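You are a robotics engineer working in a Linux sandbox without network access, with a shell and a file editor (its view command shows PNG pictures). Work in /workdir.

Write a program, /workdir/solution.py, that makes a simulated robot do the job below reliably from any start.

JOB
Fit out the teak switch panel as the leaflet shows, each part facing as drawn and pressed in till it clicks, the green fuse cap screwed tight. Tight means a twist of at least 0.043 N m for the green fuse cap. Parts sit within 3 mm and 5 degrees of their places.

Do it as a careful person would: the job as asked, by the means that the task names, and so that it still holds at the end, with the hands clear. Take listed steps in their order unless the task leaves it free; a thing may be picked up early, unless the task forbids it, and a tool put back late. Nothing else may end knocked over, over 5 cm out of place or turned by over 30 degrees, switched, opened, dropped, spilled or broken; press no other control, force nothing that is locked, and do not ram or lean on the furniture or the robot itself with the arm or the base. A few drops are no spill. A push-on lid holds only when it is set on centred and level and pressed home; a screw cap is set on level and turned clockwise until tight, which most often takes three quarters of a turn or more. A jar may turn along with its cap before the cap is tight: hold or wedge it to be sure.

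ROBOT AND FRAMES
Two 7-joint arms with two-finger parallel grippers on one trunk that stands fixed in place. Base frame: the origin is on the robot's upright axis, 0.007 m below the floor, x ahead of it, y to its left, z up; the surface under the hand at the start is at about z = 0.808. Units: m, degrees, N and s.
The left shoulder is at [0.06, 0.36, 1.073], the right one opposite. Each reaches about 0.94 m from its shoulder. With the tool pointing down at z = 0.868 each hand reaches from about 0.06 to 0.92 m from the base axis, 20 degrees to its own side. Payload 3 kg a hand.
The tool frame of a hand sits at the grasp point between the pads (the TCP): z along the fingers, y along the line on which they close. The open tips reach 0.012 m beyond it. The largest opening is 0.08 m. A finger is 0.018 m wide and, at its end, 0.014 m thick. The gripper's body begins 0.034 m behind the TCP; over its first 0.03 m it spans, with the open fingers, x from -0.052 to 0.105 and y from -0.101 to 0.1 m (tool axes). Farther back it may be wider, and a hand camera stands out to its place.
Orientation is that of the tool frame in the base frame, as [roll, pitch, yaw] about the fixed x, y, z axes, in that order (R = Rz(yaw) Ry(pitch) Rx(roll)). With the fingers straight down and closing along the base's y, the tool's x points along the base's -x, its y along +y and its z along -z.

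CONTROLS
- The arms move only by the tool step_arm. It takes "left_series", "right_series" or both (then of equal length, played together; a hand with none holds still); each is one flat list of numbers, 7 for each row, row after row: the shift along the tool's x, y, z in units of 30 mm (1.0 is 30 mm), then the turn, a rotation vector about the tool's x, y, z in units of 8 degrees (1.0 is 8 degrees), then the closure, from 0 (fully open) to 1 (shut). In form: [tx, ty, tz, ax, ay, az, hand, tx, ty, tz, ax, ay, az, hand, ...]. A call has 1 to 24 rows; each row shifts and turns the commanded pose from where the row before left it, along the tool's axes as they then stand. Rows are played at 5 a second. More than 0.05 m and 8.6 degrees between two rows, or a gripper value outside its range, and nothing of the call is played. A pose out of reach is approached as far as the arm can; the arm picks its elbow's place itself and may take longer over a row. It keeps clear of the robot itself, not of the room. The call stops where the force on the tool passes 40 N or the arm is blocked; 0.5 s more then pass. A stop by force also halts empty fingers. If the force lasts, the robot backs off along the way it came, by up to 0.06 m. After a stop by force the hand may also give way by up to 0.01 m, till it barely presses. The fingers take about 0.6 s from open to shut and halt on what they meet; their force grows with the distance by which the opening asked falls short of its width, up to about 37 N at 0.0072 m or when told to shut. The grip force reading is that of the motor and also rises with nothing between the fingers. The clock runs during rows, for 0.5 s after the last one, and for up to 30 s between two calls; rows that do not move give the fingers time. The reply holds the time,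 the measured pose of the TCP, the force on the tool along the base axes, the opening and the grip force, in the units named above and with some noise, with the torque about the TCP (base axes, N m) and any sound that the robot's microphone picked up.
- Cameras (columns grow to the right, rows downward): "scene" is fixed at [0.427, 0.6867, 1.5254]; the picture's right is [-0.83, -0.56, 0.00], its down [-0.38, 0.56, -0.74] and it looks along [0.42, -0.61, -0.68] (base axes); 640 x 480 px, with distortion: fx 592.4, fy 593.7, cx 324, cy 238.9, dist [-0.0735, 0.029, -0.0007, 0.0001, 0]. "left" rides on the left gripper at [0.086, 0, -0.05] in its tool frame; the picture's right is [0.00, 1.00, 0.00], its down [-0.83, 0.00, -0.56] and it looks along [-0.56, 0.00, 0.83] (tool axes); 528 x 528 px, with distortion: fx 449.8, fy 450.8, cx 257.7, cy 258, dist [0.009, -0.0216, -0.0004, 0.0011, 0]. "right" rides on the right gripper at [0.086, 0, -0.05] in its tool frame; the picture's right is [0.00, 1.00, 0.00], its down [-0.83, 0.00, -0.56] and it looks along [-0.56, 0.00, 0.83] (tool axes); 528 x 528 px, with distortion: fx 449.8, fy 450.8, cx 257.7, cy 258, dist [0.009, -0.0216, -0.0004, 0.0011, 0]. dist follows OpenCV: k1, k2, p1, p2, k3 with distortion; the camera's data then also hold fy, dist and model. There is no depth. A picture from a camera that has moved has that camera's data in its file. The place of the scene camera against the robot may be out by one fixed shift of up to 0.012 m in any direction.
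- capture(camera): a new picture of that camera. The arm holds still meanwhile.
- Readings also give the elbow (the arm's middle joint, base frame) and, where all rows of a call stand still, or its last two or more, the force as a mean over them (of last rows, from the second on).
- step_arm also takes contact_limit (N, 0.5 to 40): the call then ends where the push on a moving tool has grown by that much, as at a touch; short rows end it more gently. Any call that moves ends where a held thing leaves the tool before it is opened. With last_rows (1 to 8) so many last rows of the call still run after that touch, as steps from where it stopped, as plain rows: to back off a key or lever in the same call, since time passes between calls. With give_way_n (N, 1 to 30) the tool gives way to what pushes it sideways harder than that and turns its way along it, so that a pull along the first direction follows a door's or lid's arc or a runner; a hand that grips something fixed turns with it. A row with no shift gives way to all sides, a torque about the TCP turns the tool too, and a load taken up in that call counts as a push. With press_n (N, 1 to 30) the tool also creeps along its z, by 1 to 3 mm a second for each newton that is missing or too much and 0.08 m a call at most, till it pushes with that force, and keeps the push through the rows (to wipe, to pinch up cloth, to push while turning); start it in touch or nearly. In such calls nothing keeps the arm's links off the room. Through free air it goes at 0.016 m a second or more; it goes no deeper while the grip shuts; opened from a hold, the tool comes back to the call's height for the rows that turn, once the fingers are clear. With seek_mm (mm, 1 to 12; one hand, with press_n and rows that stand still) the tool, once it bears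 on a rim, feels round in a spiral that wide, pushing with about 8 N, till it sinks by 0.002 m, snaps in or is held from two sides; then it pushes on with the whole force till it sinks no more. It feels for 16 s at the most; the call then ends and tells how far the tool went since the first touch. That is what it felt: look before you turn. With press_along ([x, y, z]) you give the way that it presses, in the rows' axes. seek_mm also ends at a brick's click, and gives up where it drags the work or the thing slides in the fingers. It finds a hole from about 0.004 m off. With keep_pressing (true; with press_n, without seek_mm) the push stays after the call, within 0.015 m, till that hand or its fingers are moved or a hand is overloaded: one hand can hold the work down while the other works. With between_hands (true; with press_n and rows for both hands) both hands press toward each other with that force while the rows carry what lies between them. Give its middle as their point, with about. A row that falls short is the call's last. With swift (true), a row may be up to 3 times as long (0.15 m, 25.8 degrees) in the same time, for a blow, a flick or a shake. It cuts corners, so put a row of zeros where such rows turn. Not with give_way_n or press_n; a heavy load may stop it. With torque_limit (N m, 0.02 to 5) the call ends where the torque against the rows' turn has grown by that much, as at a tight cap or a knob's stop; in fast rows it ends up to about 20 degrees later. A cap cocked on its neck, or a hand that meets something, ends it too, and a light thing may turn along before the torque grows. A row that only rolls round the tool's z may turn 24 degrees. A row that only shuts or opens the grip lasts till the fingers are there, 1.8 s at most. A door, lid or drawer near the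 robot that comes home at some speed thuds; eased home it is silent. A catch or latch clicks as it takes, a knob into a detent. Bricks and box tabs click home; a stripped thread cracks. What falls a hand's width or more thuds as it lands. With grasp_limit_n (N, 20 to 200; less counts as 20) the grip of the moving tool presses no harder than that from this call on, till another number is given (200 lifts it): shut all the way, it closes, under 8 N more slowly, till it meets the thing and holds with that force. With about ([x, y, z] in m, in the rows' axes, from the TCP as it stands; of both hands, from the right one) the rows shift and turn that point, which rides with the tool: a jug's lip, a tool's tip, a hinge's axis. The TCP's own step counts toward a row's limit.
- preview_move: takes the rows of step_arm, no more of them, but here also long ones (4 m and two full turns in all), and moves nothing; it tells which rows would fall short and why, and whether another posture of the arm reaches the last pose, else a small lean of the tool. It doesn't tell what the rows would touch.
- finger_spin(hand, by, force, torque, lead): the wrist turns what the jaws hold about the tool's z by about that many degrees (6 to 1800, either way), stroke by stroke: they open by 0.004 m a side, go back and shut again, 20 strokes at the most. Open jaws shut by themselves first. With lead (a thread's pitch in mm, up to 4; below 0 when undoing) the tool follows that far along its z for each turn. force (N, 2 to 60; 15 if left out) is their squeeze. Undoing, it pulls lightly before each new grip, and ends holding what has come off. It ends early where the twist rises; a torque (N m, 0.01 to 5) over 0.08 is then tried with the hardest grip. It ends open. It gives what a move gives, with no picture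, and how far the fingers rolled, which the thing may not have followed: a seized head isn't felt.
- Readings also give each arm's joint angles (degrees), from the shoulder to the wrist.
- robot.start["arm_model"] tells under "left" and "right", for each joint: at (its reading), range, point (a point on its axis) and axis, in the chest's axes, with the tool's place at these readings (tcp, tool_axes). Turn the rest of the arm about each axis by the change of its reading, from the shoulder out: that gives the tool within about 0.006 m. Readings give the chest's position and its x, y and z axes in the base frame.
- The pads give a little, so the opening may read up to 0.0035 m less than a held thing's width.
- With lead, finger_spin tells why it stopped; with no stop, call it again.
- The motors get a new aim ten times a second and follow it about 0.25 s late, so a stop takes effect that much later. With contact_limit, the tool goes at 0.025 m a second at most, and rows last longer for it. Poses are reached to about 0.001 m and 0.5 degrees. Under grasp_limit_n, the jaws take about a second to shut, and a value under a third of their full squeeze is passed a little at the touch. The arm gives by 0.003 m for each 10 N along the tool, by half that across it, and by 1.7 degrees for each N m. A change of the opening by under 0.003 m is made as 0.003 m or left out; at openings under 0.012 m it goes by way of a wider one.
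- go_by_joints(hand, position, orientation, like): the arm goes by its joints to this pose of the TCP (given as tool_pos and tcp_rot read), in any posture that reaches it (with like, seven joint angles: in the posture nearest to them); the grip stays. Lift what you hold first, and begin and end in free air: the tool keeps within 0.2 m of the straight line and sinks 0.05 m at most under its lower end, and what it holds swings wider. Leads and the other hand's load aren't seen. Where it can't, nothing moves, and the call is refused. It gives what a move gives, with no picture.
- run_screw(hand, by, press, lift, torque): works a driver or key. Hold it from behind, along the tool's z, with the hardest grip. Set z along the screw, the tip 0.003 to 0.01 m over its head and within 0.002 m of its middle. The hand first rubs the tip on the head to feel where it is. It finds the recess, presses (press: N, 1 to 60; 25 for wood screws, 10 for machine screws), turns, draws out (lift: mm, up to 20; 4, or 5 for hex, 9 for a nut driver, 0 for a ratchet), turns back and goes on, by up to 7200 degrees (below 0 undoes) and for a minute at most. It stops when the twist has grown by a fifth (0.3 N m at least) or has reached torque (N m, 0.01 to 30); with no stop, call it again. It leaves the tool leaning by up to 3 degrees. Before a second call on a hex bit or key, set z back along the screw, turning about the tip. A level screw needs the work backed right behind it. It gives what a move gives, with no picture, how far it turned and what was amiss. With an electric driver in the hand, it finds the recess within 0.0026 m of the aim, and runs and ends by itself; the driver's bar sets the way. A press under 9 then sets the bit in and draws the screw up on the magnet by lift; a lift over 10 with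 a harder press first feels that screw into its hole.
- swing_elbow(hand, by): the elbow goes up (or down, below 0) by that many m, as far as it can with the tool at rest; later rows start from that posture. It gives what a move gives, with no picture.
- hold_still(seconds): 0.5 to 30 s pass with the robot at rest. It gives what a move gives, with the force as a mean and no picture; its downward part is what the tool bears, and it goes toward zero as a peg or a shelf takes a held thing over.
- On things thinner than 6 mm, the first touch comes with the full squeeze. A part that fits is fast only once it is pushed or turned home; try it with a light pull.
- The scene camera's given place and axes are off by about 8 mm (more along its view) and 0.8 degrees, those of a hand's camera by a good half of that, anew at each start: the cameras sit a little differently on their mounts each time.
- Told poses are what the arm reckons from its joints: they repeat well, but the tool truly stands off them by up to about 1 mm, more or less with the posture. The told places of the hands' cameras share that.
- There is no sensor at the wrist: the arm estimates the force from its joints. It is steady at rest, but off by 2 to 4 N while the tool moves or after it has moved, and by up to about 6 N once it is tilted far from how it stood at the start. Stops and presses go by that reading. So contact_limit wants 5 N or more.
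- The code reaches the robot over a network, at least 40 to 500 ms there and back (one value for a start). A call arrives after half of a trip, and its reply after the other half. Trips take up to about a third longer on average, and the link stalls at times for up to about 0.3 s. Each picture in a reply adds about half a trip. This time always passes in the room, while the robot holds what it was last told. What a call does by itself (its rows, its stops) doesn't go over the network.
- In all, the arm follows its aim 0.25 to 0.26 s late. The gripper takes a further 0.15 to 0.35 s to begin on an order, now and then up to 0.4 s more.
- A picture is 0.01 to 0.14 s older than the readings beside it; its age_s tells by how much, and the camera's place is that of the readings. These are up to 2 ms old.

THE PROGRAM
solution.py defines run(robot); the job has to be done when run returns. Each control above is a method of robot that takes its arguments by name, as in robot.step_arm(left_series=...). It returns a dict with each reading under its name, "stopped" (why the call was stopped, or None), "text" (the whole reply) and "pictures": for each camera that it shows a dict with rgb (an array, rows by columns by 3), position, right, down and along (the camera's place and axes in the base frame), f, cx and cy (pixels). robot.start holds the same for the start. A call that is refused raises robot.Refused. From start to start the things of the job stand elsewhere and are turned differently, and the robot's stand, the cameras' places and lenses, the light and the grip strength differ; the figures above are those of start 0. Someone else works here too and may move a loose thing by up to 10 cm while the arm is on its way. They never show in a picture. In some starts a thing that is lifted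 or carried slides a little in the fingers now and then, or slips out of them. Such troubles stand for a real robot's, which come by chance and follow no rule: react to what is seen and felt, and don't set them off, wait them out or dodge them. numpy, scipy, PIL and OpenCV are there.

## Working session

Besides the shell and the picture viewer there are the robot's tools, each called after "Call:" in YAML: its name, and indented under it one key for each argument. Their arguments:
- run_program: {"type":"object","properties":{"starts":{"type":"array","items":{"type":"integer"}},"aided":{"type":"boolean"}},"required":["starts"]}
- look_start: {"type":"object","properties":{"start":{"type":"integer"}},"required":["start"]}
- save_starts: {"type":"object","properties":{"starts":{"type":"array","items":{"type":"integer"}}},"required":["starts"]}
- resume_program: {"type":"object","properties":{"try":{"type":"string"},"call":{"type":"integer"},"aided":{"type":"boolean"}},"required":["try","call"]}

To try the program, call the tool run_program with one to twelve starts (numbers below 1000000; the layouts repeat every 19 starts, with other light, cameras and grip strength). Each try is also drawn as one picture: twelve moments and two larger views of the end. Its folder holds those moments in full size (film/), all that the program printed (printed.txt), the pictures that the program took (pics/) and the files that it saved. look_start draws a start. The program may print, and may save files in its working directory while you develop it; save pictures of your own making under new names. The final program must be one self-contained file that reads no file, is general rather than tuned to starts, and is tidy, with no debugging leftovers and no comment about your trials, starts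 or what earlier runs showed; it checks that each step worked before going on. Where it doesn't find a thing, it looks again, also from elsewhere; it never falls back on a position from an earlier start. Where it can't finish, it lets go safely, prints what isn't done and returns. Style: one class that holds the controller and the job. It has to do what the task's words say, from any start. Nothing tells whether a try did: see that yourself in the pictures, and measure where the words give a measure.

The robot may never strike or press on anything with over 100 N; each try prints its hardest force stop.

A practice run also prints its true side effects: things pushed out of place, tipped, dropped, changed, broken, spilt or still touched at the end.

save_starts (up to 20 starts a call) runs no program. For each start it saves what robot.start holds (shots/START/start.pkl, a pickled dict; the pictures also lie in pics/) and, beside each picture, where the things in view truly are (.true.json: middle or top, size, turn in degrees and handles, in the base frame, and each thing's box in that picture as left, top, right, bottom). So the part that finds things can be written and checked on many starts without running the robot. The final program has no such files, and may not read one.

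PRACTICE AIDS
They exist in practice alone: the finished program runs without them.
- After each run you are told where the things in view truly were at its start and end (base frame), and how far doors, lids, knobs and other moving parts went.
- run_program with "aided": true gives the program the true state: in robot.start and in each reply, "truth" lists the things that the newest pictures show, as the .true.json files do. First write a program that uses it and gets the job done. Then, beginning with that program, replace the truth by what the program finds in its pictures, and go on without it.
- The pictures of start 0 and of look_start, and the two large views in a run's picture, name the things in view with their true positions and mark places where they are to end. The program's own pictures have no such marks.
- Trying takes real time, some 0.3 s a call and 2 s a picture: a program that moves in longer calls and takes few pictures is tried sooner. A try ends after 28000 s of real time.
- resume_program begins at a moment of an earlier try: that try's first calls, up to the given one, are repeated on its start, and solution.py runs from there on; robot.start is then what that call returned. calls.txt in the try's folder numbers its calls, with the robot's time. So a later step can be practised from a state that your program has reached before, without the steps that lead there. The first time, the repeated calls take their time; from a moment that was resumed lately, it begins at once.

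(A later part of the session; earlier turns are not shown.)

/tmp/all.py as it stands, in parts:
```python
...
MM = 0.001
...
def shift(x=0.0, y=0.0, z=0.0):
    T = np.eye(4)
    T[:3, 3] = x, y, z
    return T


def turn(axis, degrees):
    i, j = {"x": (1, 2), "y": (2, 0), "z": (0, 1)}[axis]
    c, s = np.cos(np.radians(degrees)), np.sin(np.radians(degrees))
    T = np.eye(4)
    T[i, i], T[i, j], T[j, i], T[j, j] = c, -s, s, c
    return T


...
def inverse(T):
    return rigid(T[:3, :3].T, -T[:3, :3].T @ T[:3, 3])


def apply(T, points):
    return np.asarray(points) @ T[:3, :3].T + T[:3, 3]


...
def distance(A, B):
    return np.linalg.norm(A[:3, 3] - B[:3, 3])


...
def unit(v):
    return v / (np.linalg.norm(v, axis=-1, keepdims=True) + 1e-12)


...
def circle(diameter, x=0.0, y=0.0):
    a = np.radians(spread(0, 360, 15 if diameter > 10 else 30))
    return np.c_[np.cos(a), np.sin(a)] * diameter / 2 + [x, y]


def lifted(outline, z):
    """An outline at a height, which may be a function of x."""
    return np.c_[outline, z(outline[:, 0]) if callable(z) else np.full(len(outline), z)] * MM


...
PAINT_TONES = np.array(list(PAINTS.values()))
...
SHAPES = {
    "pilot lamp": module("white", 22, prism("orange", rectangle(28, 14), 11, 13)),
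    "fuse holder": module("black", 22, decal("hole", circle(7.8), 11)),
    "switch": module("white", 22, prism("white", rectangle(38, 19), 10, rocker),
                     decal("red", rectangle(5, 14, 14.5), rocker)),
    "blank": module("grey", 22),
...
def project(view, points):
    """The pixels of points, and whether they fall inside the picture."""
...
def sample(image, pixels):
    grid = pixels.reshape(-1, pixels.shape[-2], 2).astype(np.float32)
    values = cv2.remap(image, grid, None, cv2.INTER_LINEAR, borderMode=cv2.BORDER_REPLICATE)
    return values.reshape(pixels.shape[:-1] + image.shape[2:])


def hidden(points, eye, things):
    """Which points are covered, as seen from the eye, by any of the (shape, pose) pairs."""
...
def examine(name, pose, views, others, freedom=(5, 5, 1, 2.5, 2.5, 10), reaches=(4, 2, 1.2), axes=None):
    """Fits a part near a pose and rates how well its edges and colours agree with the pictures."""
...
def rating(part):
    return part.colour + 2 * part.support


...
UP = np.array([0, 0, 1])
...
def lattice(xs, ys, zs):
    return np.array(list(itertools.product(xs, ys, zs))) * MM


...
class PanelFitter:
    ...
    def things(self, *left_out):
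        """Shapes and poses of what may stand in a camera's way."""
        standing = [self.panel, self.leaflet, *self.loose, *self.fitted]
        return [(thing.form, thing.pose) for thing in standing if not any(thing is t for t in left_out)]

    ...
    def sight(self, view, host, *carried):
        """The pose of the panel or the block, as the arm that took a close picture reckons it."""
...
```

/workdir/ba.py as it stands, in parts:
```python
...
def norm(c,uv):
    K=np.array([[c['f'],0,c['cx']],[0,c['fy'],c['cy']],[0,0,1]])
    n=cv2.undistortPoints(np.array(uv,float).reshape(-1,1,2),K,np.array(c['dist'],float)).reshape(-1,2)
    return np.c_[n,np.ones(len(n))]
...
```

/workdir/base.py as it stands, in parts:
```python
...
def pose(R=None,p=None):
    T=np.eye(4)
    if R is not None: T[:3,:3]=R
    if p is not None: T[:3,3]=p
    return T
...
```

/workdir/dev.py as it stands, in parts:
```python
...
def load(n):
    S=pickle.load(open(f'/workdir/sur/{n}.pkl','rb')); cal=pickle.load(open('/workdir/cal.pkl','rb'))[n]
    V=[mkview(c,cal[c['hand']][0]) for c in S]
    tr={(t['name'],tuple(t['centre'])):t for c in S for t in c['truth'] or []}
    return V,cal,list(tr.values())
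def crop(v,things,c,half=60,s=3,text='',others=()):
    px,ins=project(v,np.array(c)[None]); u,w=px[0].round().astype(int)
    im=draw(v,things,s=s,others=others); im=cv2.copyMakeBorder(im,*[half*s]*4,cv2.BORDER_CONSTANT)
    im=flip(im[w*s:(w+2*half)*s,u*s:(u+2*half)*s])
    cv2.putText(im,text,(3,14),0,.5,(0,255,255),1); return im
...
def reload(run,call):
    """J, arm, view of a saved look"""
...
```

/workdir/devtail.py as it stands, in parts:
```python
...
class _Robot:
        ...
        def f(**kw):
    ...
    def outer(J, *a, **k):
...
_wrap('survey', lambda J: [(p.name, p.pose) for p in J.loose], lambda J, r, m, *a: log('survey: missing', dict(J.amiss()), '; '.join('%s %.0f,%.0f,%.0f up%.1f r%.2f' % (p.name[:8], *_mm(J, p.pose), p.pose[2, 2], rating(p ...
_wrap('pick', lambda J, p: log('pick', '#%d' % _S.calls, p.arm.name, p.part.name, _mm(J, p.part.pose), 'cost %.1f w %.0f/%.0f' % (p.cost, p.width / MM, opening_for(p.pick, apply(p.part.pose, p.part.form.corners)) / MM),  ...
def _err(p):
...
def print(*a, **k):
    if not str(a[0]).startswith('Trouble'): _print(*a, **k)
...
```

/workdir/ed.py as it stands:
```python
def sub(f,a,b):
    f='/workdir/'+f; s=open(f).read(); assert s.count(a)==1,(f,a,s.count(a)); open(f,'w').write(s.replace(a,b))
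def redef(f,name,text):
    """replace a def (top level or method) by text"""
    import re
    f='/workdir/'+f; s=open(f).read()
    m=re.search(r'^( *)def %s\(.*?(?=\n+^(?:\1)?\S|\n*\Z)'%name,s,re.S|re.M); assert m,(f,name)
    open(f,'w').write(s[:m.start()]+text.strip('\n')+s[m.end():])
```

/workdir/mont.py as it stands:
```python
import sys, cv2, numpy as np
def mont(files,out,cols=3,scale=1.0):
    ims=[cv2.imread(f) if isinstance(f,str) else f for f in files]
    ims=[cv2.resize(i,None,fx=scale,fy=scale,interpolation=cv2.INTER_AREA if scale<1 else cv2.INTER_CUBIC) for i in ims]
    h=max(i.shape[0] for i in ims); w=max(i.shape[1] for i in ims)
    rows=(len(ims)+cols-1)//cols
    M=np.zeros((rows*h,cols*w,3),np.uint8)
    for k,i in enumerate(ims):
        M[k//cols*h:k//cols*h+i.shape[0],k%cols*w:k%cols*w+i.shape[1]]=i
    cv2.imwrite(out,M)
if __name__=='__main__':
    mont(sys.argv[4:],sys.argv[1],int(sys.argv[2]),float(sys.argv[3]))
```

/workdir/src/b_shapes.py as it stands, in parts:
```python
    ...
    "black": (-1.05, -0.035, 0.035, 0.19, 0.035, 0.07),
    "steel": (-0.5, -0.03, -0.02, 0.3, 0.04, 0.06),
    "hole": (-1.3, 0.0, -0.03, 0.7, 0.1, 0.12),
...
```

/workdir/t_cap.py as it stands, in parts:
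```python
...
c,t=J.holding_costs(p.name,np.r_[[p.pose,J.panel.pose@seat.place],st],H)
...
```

View /tmp/a.png

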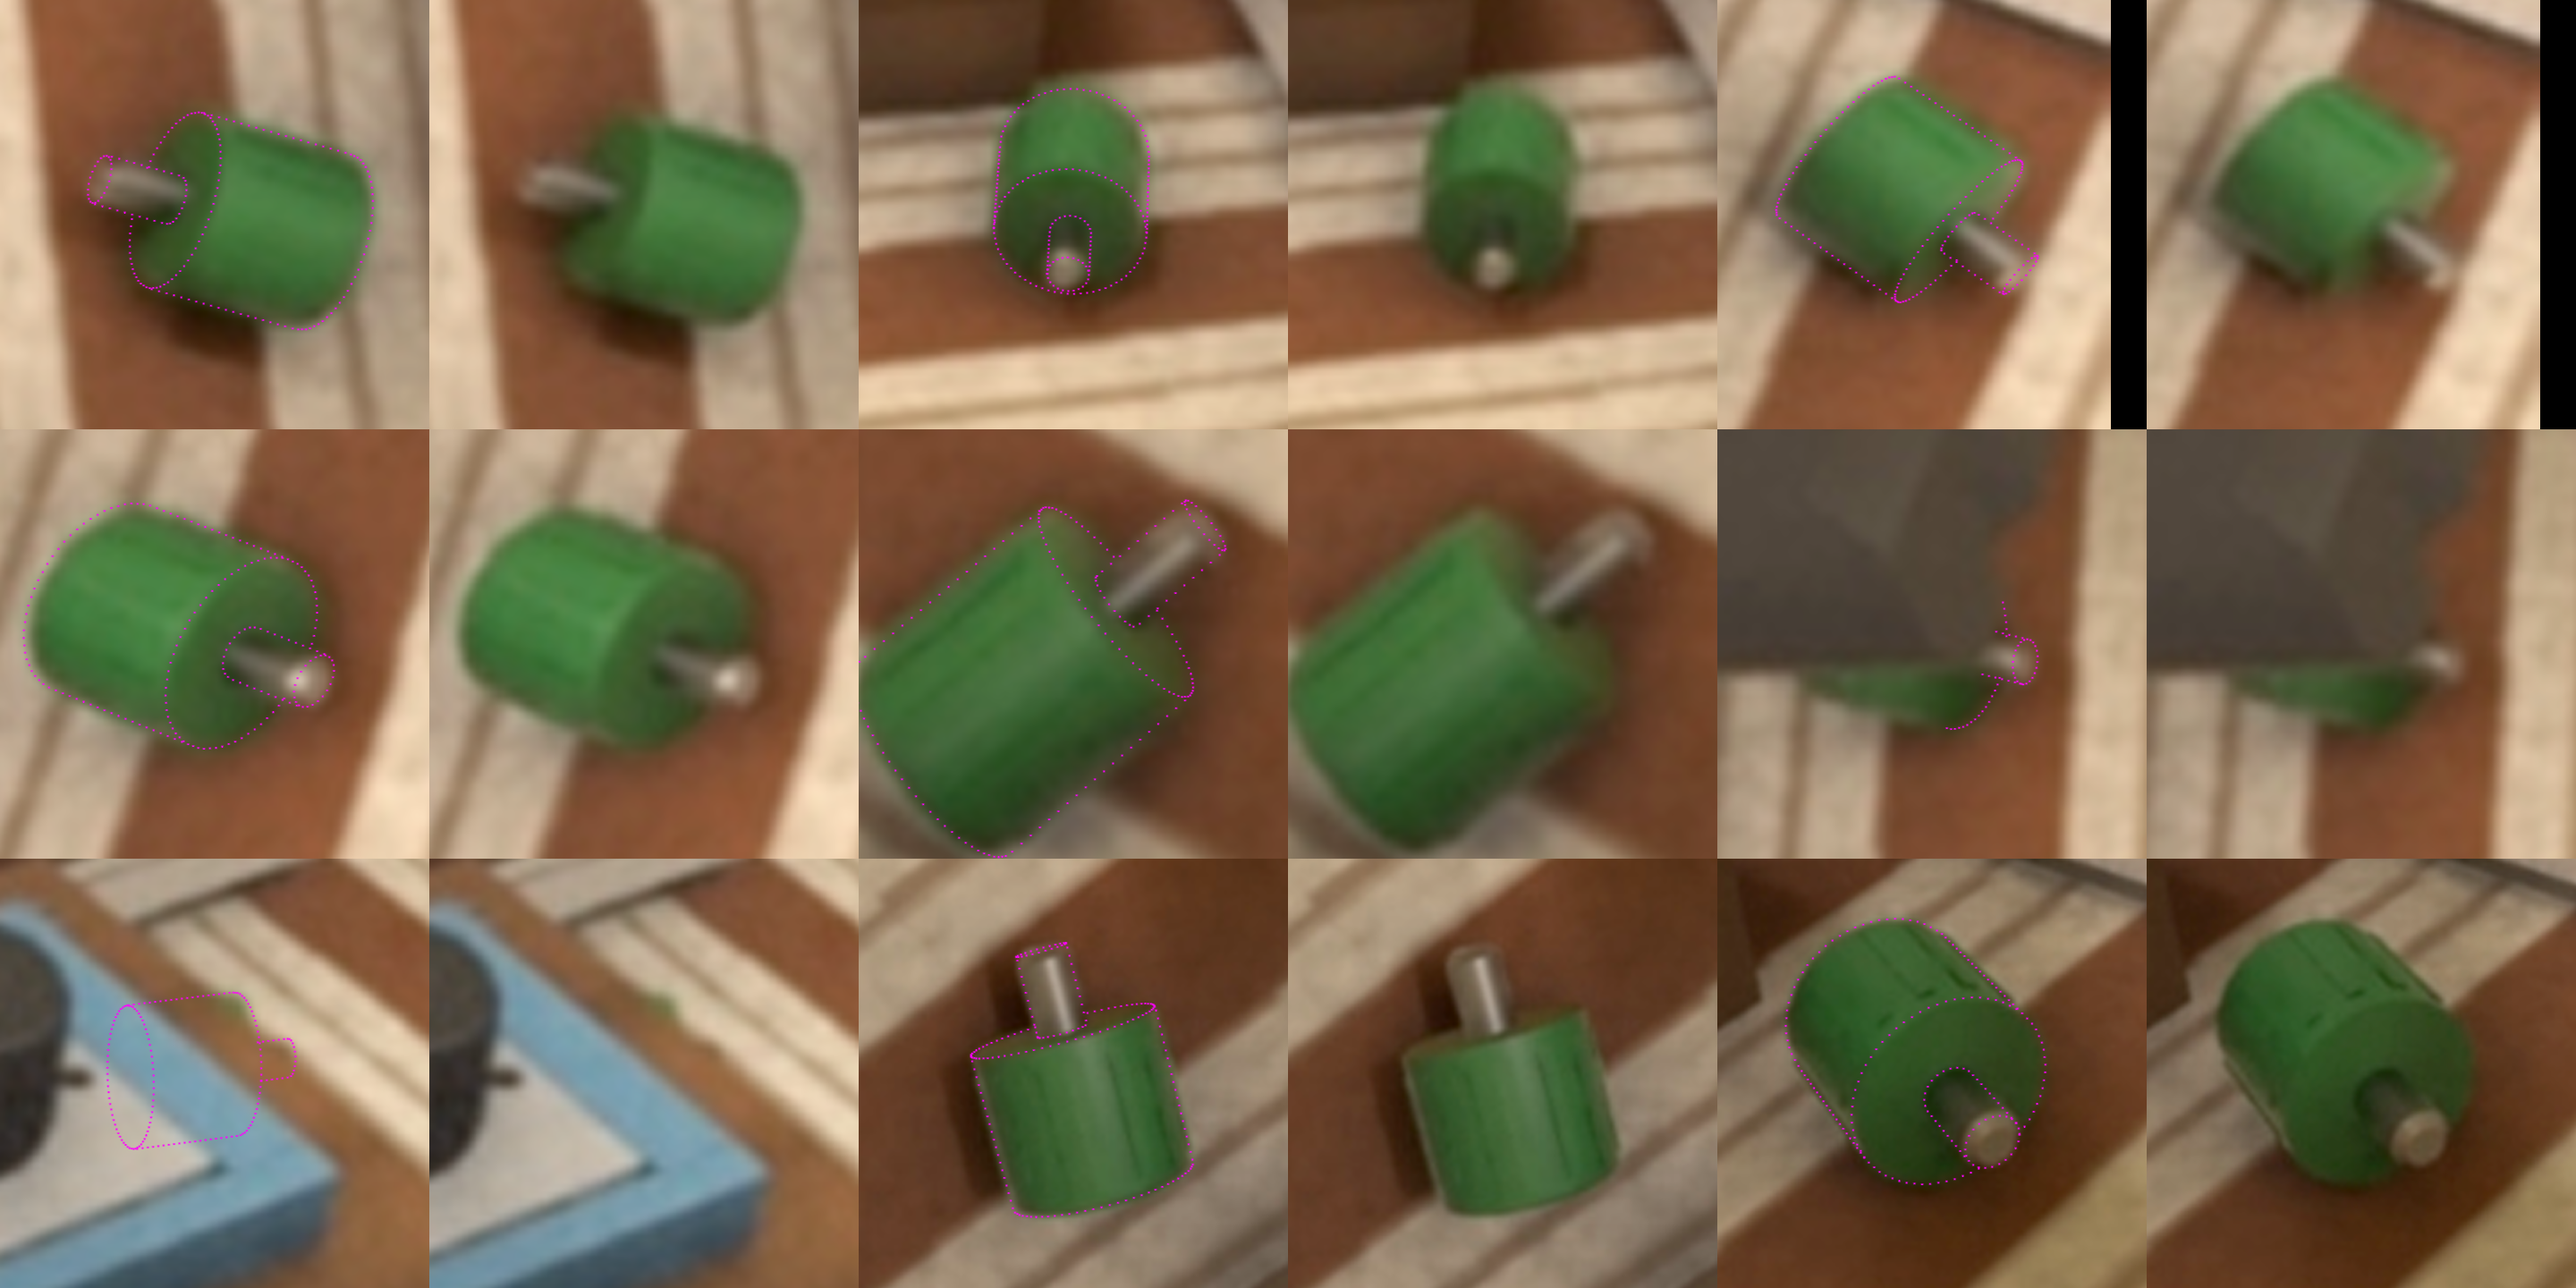

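```bash
cd /workdir && cat t_cap.py | head -30; cat > t_stem0.py <<'E'
"""collect views of the lying cap with true poses"""
from dev import *
R=pickle.load(open('refined.pkl','rb')); out=[]
def slim(v): return v
runs=[r.split('/')[-1] for r in sorted(glob.glob('runs/02[24]_start*'))]
for run in runs:
    C=[int(f[-8:-4]) for f in sorted(glob.glob(f'runs/{run}/v*.pkl'))]
    last=None; groups={}
    for c in C:
        d=pickle.load(open(f'runs/{run}/v{c:04d}.pkl','rb'))
        T=[t for t in d['truth'] or [] if 'cap' in t['name']]
        if not T or abs(T[0].get('tilt',0)-90)>8 or d['state']['panel'] is None or c<40: continue
        groups.setdefault(tuple(np.round(T[0]['centre'],2)),[]).append((c,T[0]))
    print(run,{k:len(g) for k,g in groups.items()}, next(iter(groups.values()))[0][1] if groups and run==runs[0] else '')
E
python t_stem0.py | sed 's/np.float64//g' | cut -c1-330; python -c "
import pickle;R=pickle.load(open('/workdir/refined.pkl','rb'));print(type(R),type(R[0]),R[0][0] if isinstance(R[0],list) else list(R[0])[:3])"
```

```text
from t_why import *
J=mkjob(int(sys.argv[1])); K=int(sys.argv[2])
for seat in SEATS[:K]:
    p=[p for p in J.loose if p.name==seat.name][0]; J.loose=[x for x in J.loose if x is not p]; p.pose=J.panel.pose@seat.place; J.fitted.append(p)
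seat=SEATS[K]; p=[p for p in J.loose if p.name==seat.name][0]
print(J.plan(p,seat).cost)
J.map_out(p); H=grasps(p.name)
st,fee=J.stations(p)
c,t=J.holding_costs(p.name,np.r_[[p.pose,J.panel.pose@seat.place],st],H)
slant=between(-H.poses[:,:3,2],np.array([0,0,1]))*np.where(H.poses[:,2,0]<-.01,-1,1)
for s in range(-90,100,10):
    m=abs(slant-s)<1
    print(s,c[0][:,m].min(1).round(1),c[1][:,m].min(1).round(1),c[2][:,m].min(1).round(1),c[3:][:,:,m].min((0,2)).round(1),(c[3:]+c[1])[:,:,m].min((0,2)).round(1),(c[3:]+c[2])[:,:,m].min((0,2)).round(1))
for s in map(int,sys.argv[3:]):
  for i in np.flatnonzero(abs(slant-s)<1):
    best=min((p.pose@S@H.poses[i] for S in symmetries(p.name)),key=lambda T:T[2,2]-.01*T[0,2])
    print(s,(H.poses[i][:3,3]*1000).round(1),H.costs[i].round(1),tl(best),((inverse(J.table)@best)[2,3]*1000).round(1),why(J,J.arms[0],best,H.widths[i]),c[1][:,i].round(1))
022_start10 {((0.65), (-0.35), (0.82)): 118} {'name': 'green fuse cap', 'centre': [0.649, -0.347, 0.816], 'size': [0.018, 0.018, 0.024], 'yaw': 162.0, 'tilt': 91, 'foot_top_z': [0.807, 0.825]}
022_start2 {((0.86), (-0.29), (0.81)): 172, ((0.86), (-0.28), (0.84)): 1, ((0.81), (-0.08), (0.81)): 169} 
022_start4 {((0.82), (-0.34), (0.8)): 121, ((0.82), (-0.34), (0.83)): 1, ((0.62), (-0.33), (0.82)): 1, ((0.62), (-0.33), (0.8)): 1, ((0.62), (-0.33), (0.83)): 1, ((0.8), (0.23), (0.82)): 1, ((0.8), (0.23), (0.8)): 1, ((0.8), (0.23), (0.83)): 1} 
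022_start5 {((0.82), (-0.18), (0.81)): 182} 
022_start6 {((0.88), (-0.4), (0.81)): 143, ((0.88), (-0.4), (0.84)): 1, ((0.68), (-0.34), (0.83)): 1, ((0.68), (-0.34), (0.81)): 1, ((0.68), (-0.34), (0.84)): 1, ((0.79), (-0.01), (0.87)): 14, ((0.79), (-0.01), (0.9)): 1, ((0.8), (0.24), (0.82)): 1, ((0.8), (0.24), (0.81)): 1, ((0.8), (0.24), (0.84)): 1} 
022_start9 {((0.68), (-0.33), (0.82)): 265} 
024_start11 {((0.83), (-0.37), (0.81)): 208} 
024_start12 {((0.83), (-0.32), (0.81)): 91, ((0.83), (-0.32), (0.84)): 1, ((0.62), (-0.34), (0.83)): 1, ((0.62), (-0.34), (0.81)): 1, ((0.62), (-0.34), (0.84)): 1, ((0.8), (0.23), (0.83)): 1, ((0.8), (0.23), (0.81)): 1, ((0.8), (0.23), (0.84)): 1} 
024_start13 {((0.77), (-0.38), (0.81)): 129, ((0.77), (-0.38), (0.84)): 1, ((0.62), (-0.38), (0.83)): 1, ((0.62), (-0.38), (0.81)): 1, ((0.62), (-0.38), (0.84)): 1} 
024_start14 {((0.79), (-0.22), (0.82)): 147, ((0.79), (-0.22), (0.85)): 1} 
024_start15 {((0.81), (-0.37), (0.8)): 120} 
024_start16 {((0.9), (-0.35), (0.81)): 117, ((0.9), (-0.35), (0.84)): 1, ((0.64), (-0.3), (0.82)): 1, ((0.64), (-0.3), (0.81)): 1, ((0.64), (-0.3), (0.84)): 1} 
024_start18 {((0.91), (-0.32), (0.81)): 111, ((0.91), (-0.32), (0.84)): 1, ((0.67), (-0.28), (0.83)): 1, ((0.67), (-0.28), (0.81)): 1, ((0.67), (-0.28), (0.84)): 1} 
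<class 'dict'> <class 'list'> ('pilot lamp', array([[ 0.97379748,  0.22739368,  0.00325439,  0.67222854],
       [-0.22738332,  0.97379986, -0.00326612, -0.12819328],
       [-0.00391182,  0.00244054,  0.99998937,  0.82826939],
       [ 0.        ,  0.        ,  0.        ,  1.        ]]))
```

```bash
cd /workdir && cat > t_stem0.py <<'E'
"""collect views of the lying cap with true poses"""
from dev import *
FLIP=shift(z=8*MM)@turn('x',180)@shift(z=-8*MM)
def go(run):
    C=[int(f[-8:-4]) for f in sorted(glob.glob(f'runs/{run}/v*.pkl'))]; out=[]
    for c in C:
        d=pickle.load(open(f'runs/{run}/v{c:04d}.pkl','rb'))
        T=[t for t in d['truth'] or [] if 'cap' in t['name']]
        P=[p['pose'] for p in d['state']['loose'] if p['name']=='fuse cap']+[d['view']['tool']@inverse(a['held']['grasp']) for a in d['state']['arms'] if a['held'] and a['held']['name']=='fuse cap']
        if not T or not P: continue
        f=SHAPES['fuse cap']; pose=min((P[0],P[0]@FLIP),key=lambda p:np.linalg.norm(apply(p,f.middle)-T[0]['centre']))
        if np.linalg.norm(apply(pose,f.middle)-T[0]['centre'])>.003: continue
        v=Record(**d['view'],rgb=np.zeros((528,528,1)))
        if not project(v,apply(pose,[[0,0,-.01],[0,0,.026]]))[1].all(): continue
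        J,arm,v=reload(run,c); o=[] if arm.held and arm.held.name=='fuse cap' else J.things(*[p for p in J.loose if p.name=='fuse cap'])
        if o and abs(pose[2,2])>.5: continue
        if hidden(apply(pose,[[0,0,-.006],[0,0,.022]]),v.pose[:3,3],v.fingers+o).all(): continue
        v.rgb=v.rgb.astype(np.float16); v.tones=v.tones.astype(np.float16)
        out.append(dict(run=run,c=c,view=v,pose=pose,others=[t for t in o if distance(t[1],pose)<.25],held=not o,wrong=pose is not P[0]))
    return out[:14]+[o for o in out[14:] if o['view'].close]
if __name__=='__main__':
    from multiprocessing import Pool
    runs=[r.split('/')[-1] for r in sorted(glob.glob('runs/02[24]_start*'))]
    D=sum(Pool(2).map(go,runs,1),[]); pickle.dump(D,open('/tmp/stem.pkl','wb')); print(Counter((d['run'],d['wrong']) for d in D))
E
time python t_stem0.py; ls -la /tmp/stem.pkl
cat > t_stem.py <<'E'
from dev import *
D=pickle.load(open('/tmp/stem.pkl','rb'))
FLIP=shift(z=8*MM)@turn('x',180)@shift(z=-8*MM)
CAP=SHAPES['fuse cap']
def blob(pose,view,others):
    tip,root,clear=apply(pose,np.outer([-5.5,0,-8],UP)*MM)
    eye=view.pose[:3,3]
    if hidden(clear+2*MM*np.r_[np.eye(3),-np.eye(3)][[0,1,3,4]]@pose[:3,:3].T,eye,[(CAP,pose),*view.fingers,*others]).any(): return np.nan
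    axes=view.pose[:3,:2].T
    ring=circle(18)/2*MM@axes
    rootoff=(project(view,root[None])[0]-project(view,tip[None])[0])[0]
    centres=tip+lattice((-1,0,1),(-1,0,1),[0])[:,:2]@axes
    scale=MM*view.fx/np.linalg.norm(tip-eye)
    im=cv2.GaussianBlur(view.tones,(0,0),.5*scale)*np.float32([1,2,2])
    c=sample(im,project(view,centres)[0]); r=sample(im,project(view,centres[:,None]+ring)[0])
    return np.percentile(np.linalg.norm(c[:,None]-r,axis=-1),10,axis=1).max()
rows_={}
for d in D:
    v=d['view']; v.rgb=v.rgb.astype(np.float32); v.tones=v.tones.astype(np.float32)
    a,b=blob(d['pose'],v,d['others']),blob(d['pose']@FLIP,v,d['others'])
    rows_.setdefault(d['run'],[]).append(('H' if d['held'] else 'C' if v.close else '')+('%.0f/%.0f'%(100*a,100*b)).replace('nan','-'))
    v.rgb=v.tones=None
for k,r in rows_.items(): print(k[4:],' '.join(r))
E
python t_stem.py
```

```text
Counter({('022_start6', False): 25, ('022_start4', False): 22, ('024_start13', False): 22, ('024_start11', False): 20, ('022_start2', False): 19, ('024_start16', False): 19, ('024_start14', True): 18, ('022_start5', False): 15, ('024_start12', False): 15, ('022_start9', False): 14, ('024_start15', False): 14, ('024_start18', False): 8, ('022_start10', False): 3})
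-rw-r--r-- 1 agent agent 727463485 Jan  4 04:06 /tmp/stem.pkl
start10 37/- 53/8 -/12
start2 -/52 -/57 -/63 -/81 -/63 -/47 -/58 -/64 -/74 -/57 C-/21 -/49 -/62 -/65 C-/56 C-/71 C-/19 C-/- C-/75
start4 C-/- C-/- C-/22 C-/6 36/28 -/57 -/37 -/33 -/54 C-/46 C-/15 C-/9 C-/55 C-/57 C-/71 H-/11 H-/8 H-/19 H-/8 C-/6 H-/10 H-/15
start5 20/- 32/- 24/- -/35 21/15 -/- -/- -/- -/49 -/39 -/58 -/45 24/- 27/- C-/33
start6 21/19 -/13 22/- 22/- 26/- C31/- C45/14 24/- -/17 22/- 26/- 24/- 26/- -/19 C28/- C-/13 H-/53 C-/15 H-/11 C-/8 H-/43 H-/46 C-/6 H-/12 H-/13
start9 -/- C-/54 C-/6 C-/53 C-/9 C-/36 C-/- C-/39 25/- 47/- -/41 -/9 -/52 28/-
start11 C-/- C-/- 31/18 45/- 39/- 27/- 42/- -/43 25/18 44/- 48/- 32/- 38/- C-/- C-/- C-/- C-/- C56/- C39/- C41/-
start12 C-/17 C-/18 C-/- C-/- C-/13 C-/33 C-/65 H-/6 H-/5 C-/11 H-/7 H-/9 C-/4 H-/12 H-/14
start13 C-/24 C-/43 36/- 31/- 30/- -/18 27/- -/35 C-/34 32/52 30/- 15/- -/24 31/- C29/- C3/- C-/41 H-/70 H-/60 C-/11 H-/12 H-/13
start14 C159/- 94/- 139/- 40/- 119/- 86/- 91/- -/- C-/- C179/- C158/- C153/- C156/- C-/- C74/- C79/- C176/- H16/-
start15 21/17 27/- 30/- 51/- 27/- 13/14 31/- 27/- 58/- 33/- 93/- 45/- 22/17 31/-
start16 C-/70 C-/70 C-/85 C-/74 C-/64 16/13 25/11 -/28 -/50 -/37 C-/77 C-/71 C-/43 C23/13 H-/- H-/- C-/13 H-/12 H-/13
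start18 C52/- C96/- C98/17 H-/- H-/- C-/13 H-/8 H-/11
real	0m28.599s
user	0m50.790s
sys	0m3.260s
```

```bash
cd /workdir && cat > t_x.py <<'E'
from dev import *
D=pickle.load(open('/tmp/stem.pkl','rb')); ims=[]
for d in D[::5]:
    v=d['view']; v.rgb=v.rgb.astype(np.float32)
    r=int(.017*v.fx/np.linalg.norm(d['pose'][:3,3]-v.pose[:3,3]))
    im=cv2.resize(crop(v,[],apply(d['pose'],[0,0,.006]),r,2),(180,180)); cv2.putText(im,d['run'][9:]+':%d'%d['c'],(2,12),0,.4,(0,255,255)); ims.append(im)
mont(ims,'/tmp/a.png',9,1)
E
python t_x.py
```

```text
(no output)
```

View /tmp/a.png

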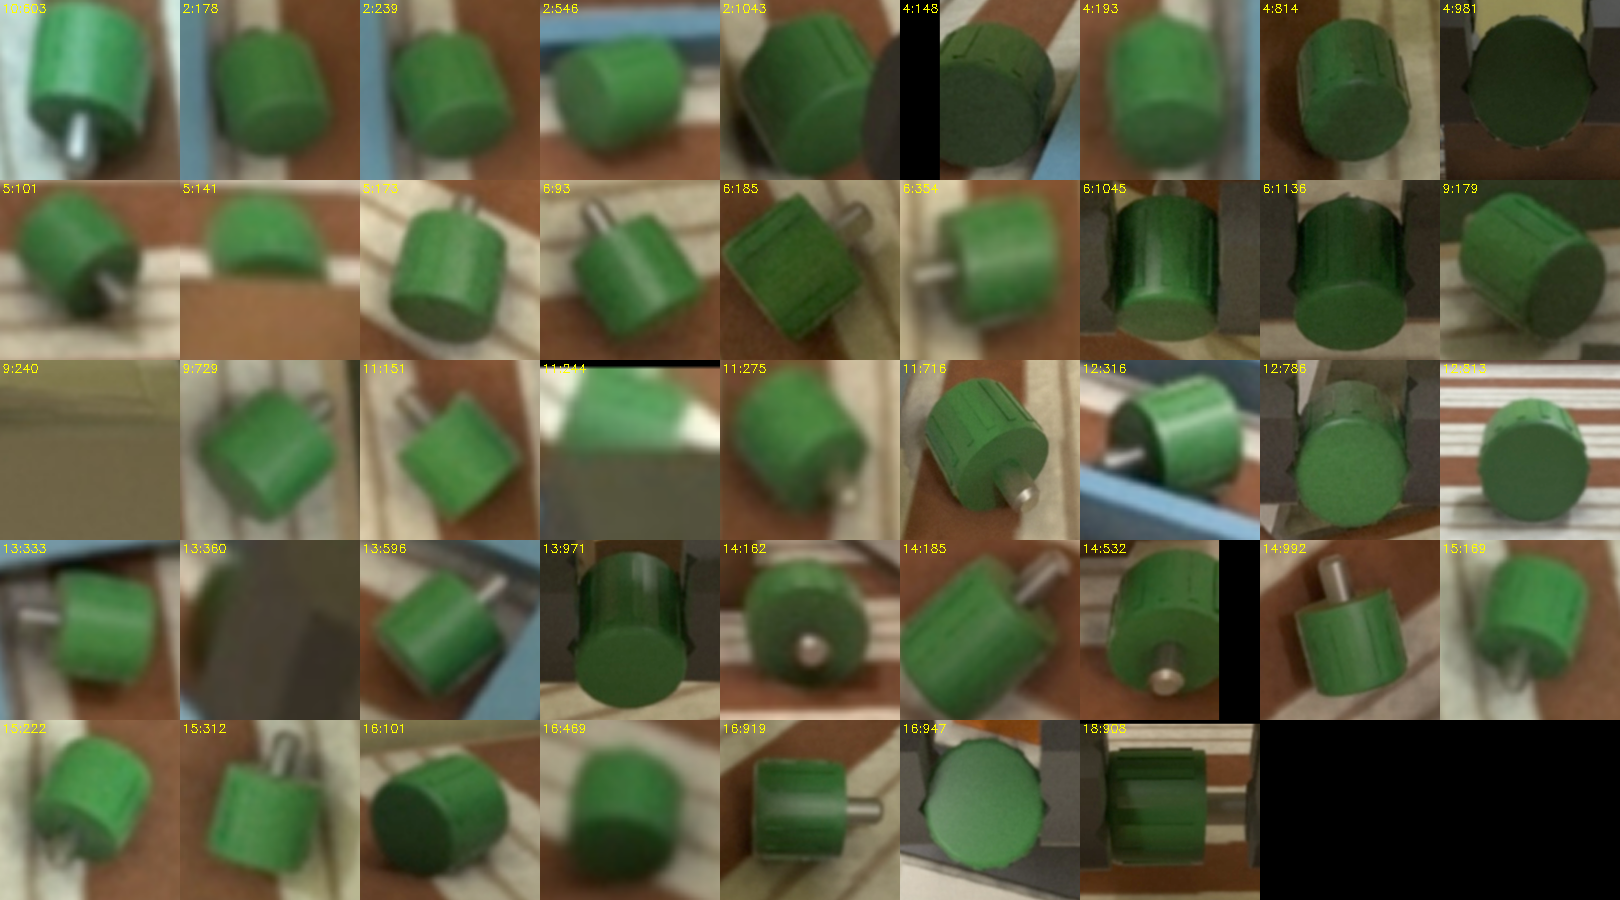

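```bash
cd /workdir && cat > t_stem.py <<'E'
from dev import *
D=pickle.load(open('/tmp/stem.pkl','rb'))
def notch(pose,view,others):
    eye=view.pose[:3,3]; sight=unit(apply(inverse(pose),eye)); end=np.sign(sight[2]); facing=abs(sight[2])
    face=8+8*end
    stem=apply(pose,lattice([0],[0],face+end*np.linspace(0,min(8,5*facing/np.hypot(*sight[:2])),6)))
    px,ins=project(view,stem)
    if facing<.25 or not ins.all() or hidden(stem,eye,[*view.fingers,*others]).any(): return None
    rim=apply(pose,lifted(circle(12),face))
    d=sample(view.tones,px)[:,1].max()-np.median(sample(view.tones,project(view,rim)[0])[:,1])
    return end,facing,d
R={}
for d in D:
    v=d['view']; v.rgb=v.rgb.astype(np.float32); v.tones=v.tones.astype(np.float32)
    r=notch(d['pose'],v,d['others'])
    if r: R.setdefault((r[0],round(r[1],1)),[]).append((r[2],'H' if d['held'] else 'C' if v.close else ''))
    v.rgb=v.tones=None
for k in sorted(R): print(*k,' '.join('%s%.0f'%(t,100*x) for x,t in sorted(R[k])))
E
python t_stem.py
```

```text
-1.0 0.3 4 12 14 14 C15 15 16 23
-1.0 0.4 8 20 21 23 C27 C33 46
-1.0 0.5 22 C26 28 30 33 C33 C36 38 41 44 48
-1.0 0.6 C1 C2 28 32 33 35 36 38 39 42 44 46 48 49
-1.0 0.7 C68
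-1.0 0.8 44 48 C59 C60
-1.0 0.9 C38 C43 C50
-1.0 1.0 H-31
1.0 0.3 C6 10 C21 27 C32
1.0 0.4 15 C16 18 C27
1.0 0.5 C-1 C0 7 10 10 11 12 13 13 C13 15 21 21 H27
1.0 0.6 C3 C6 8 8 9 10 10 C12 H12 13 13 C18 C26 32 C43
1.0 0.7 C0 C2 C3 C8 8 8 8 C9 C10 C10 C10 H11 13 C14 15 C15 H16
1.0 0.8 C-0 C-0 C0 C0 C3 C6 C7 C7 C8 C8 H10 C11 C14 C14 45
1.0 0.9 C-2 C1 H2 H3 H4 H6 C7 C10
1.0 1.0 H-7 H-4 H-4 H-1 H0 H0 H0 H1 C1 H1 H2 C2 H2 C2 H2 C2 H2 H3 H3 C3 H3 H4 C5 C5 C9
```

```bash
cd /workdir && cat > t_stem.py <<'E'
from dev import *
D=pickle.load(open('/tmp/stem.pkl','rb'))
FLIP=shift(z=8*MM)@turn('x',180)@shift(z=-8*MM)
def go(paint):
    PAINT_TONES[5]=paint; R={}; C=[]
    for d in D:
        v=Record(**vars(d['view'])); v.rgb=v.rgb.astype(np.float32); v.tones=v.tones.astype(np.float32)
        a,b=(examine('fuse cap',p,[v],d['others'],(1,1,1,1,1,2),(2,1.2)) for p in (d['pose'],d['pose']@FLIP))
        if a.sight<200 or rating(a)<1: continue
        if v.close: C.append(rating(a)-rating(b))
        else: R.setdefault(d['run'],[]).append(a.merit-b.merit)
    return '%s\n  survey %s\n  close %s'%(paint,' '.join('%s:%.0f'%(k[9:],np.mean(r)) for k,r in R.items()),np.percentile(C,[0,3,10,25,50,75]).round(2))
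if __name__=='__main__':
    from multiprocessing import Pool
    cv2.setNumThreads(1); print('\n'.join(Pool(2).map(go,[(-.5,-.03,-.02,.3,.04,.06),(-.7,.05,-.1,.7,.17,.3),(-.6,0,-.05,.6,.1,.15),(-.5,-.05,-.02,.6,.08,.12),(-.6,0,-.05,1,.12,.4),(-.6,0.05,0,1,.12,.15)],1)))
E
python t_stem.py
```

```text
(-0.5, -0.03, -0.02, 0.3, 0.04, 0.06)
  survey 10:110 2:100 4:62 5:101 6:82 9:75 11:65 13:67 14:-16 15:40 16:136
  close [-0.27 -0.22 -0.01  0.27  0.46  0.6 ]
(-0.7, 0.05, -0.1, 0.7, 0.17, 0.3)
  survey 10:52 2:68 4:51 5:63 6:32 9:58 11:50 13:47 14:20 15:31 16:79
  close [-0.18 -0.12  0.02  0.16  0.37  0.53]
(-0.6, 0, -0.05, 0.6, 0.1, 0.15)
  survey 10:90 2:85 4:59 5:86 6:69 9:66 11:75 13:67 14:9 15:47 16:122
  close [-0.2  -0.17  0.01  0.21  0.43  0.58]
(-0.5, -0.05, -0.02, 0.6, 0.08, 0.12)
  survey 10:109 2:93 4:56 5:96 6:84 9:68 11:81 13:79 14:4 15:55 16:137
  close [-0.2  -0.17  0.01  0.25  0.44  0.59]
(-0.6, 0, -0.05, 1, 0.12, 0.4)
  survey 10:73 2:75 4:56 5:72 6:51 9:60 11:61 13:56 14:18 15:40 16:93
  close [-0.18 -0.14  0.02  0.17  0.4   0.54]
(-0.6, 0.05, 0, 1, 0.12, 0.15)
  survey 10:81 2:82 4:57 5:83 6:62 9:65 11:70 13:64 14:9 15:43 16:114
  close [-0.2  -0.17  0.02  0.19  0.43  0.58]
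```

```bash
cd /workdir && python - <<'E'
from ed import *
sub('src/b_shapes.py','"steel": (-0.5, -0.03, -0.02, 0.3, 0.04, 0.06)','"steel": (-0.6, 0.0, -0.05, 1.0, 0.13, 0.4)')
E
cat > t_x.py <<'E'
from dev import *
D=pickle.load(open('/tmp/stem.pkl','rb')); ims=[]
FLIP=shift(z=8*MM)@turn('x',180)@shift(z=-8*MM)
for d in D:
    v=d['view']
    if not v.close: continue
    v.rgb=v.rgb.astype(np.float32); v.tones=v.tones.astype(np.float32)
    a,b=(examine('fuse cap',p,[v],d['others'],(1,1,1,1,1,2),(2,1.2)) for p in (d['pose'],d['pose']@FLIP))
    if a.sight<200 or rating(a)<1 or rating(a)-rating(b)>.08: continue
    r=int(.017*v.fx/np.linalg.norm(d['pose'][:3,3]-v.pose[:3,3]))
    for s in a,b:
        im=cv2.resize(crop(v,[(s.form,s.pose)],apply(d['pose'],[0,0,.006]),r,3),(200,200),interpolation=cv2.INTER_AREA); cv2.putText(im,d['run'][9:]+':%d c%.2f s%.2f'%(d['c'],s.colour,s.support),(2,12),0,.45,(0,255,255)); ims.append(im)
mont(ims,'/tmp/a.png',8,1)
E
python t_x.py
```

```text
(no output)
```

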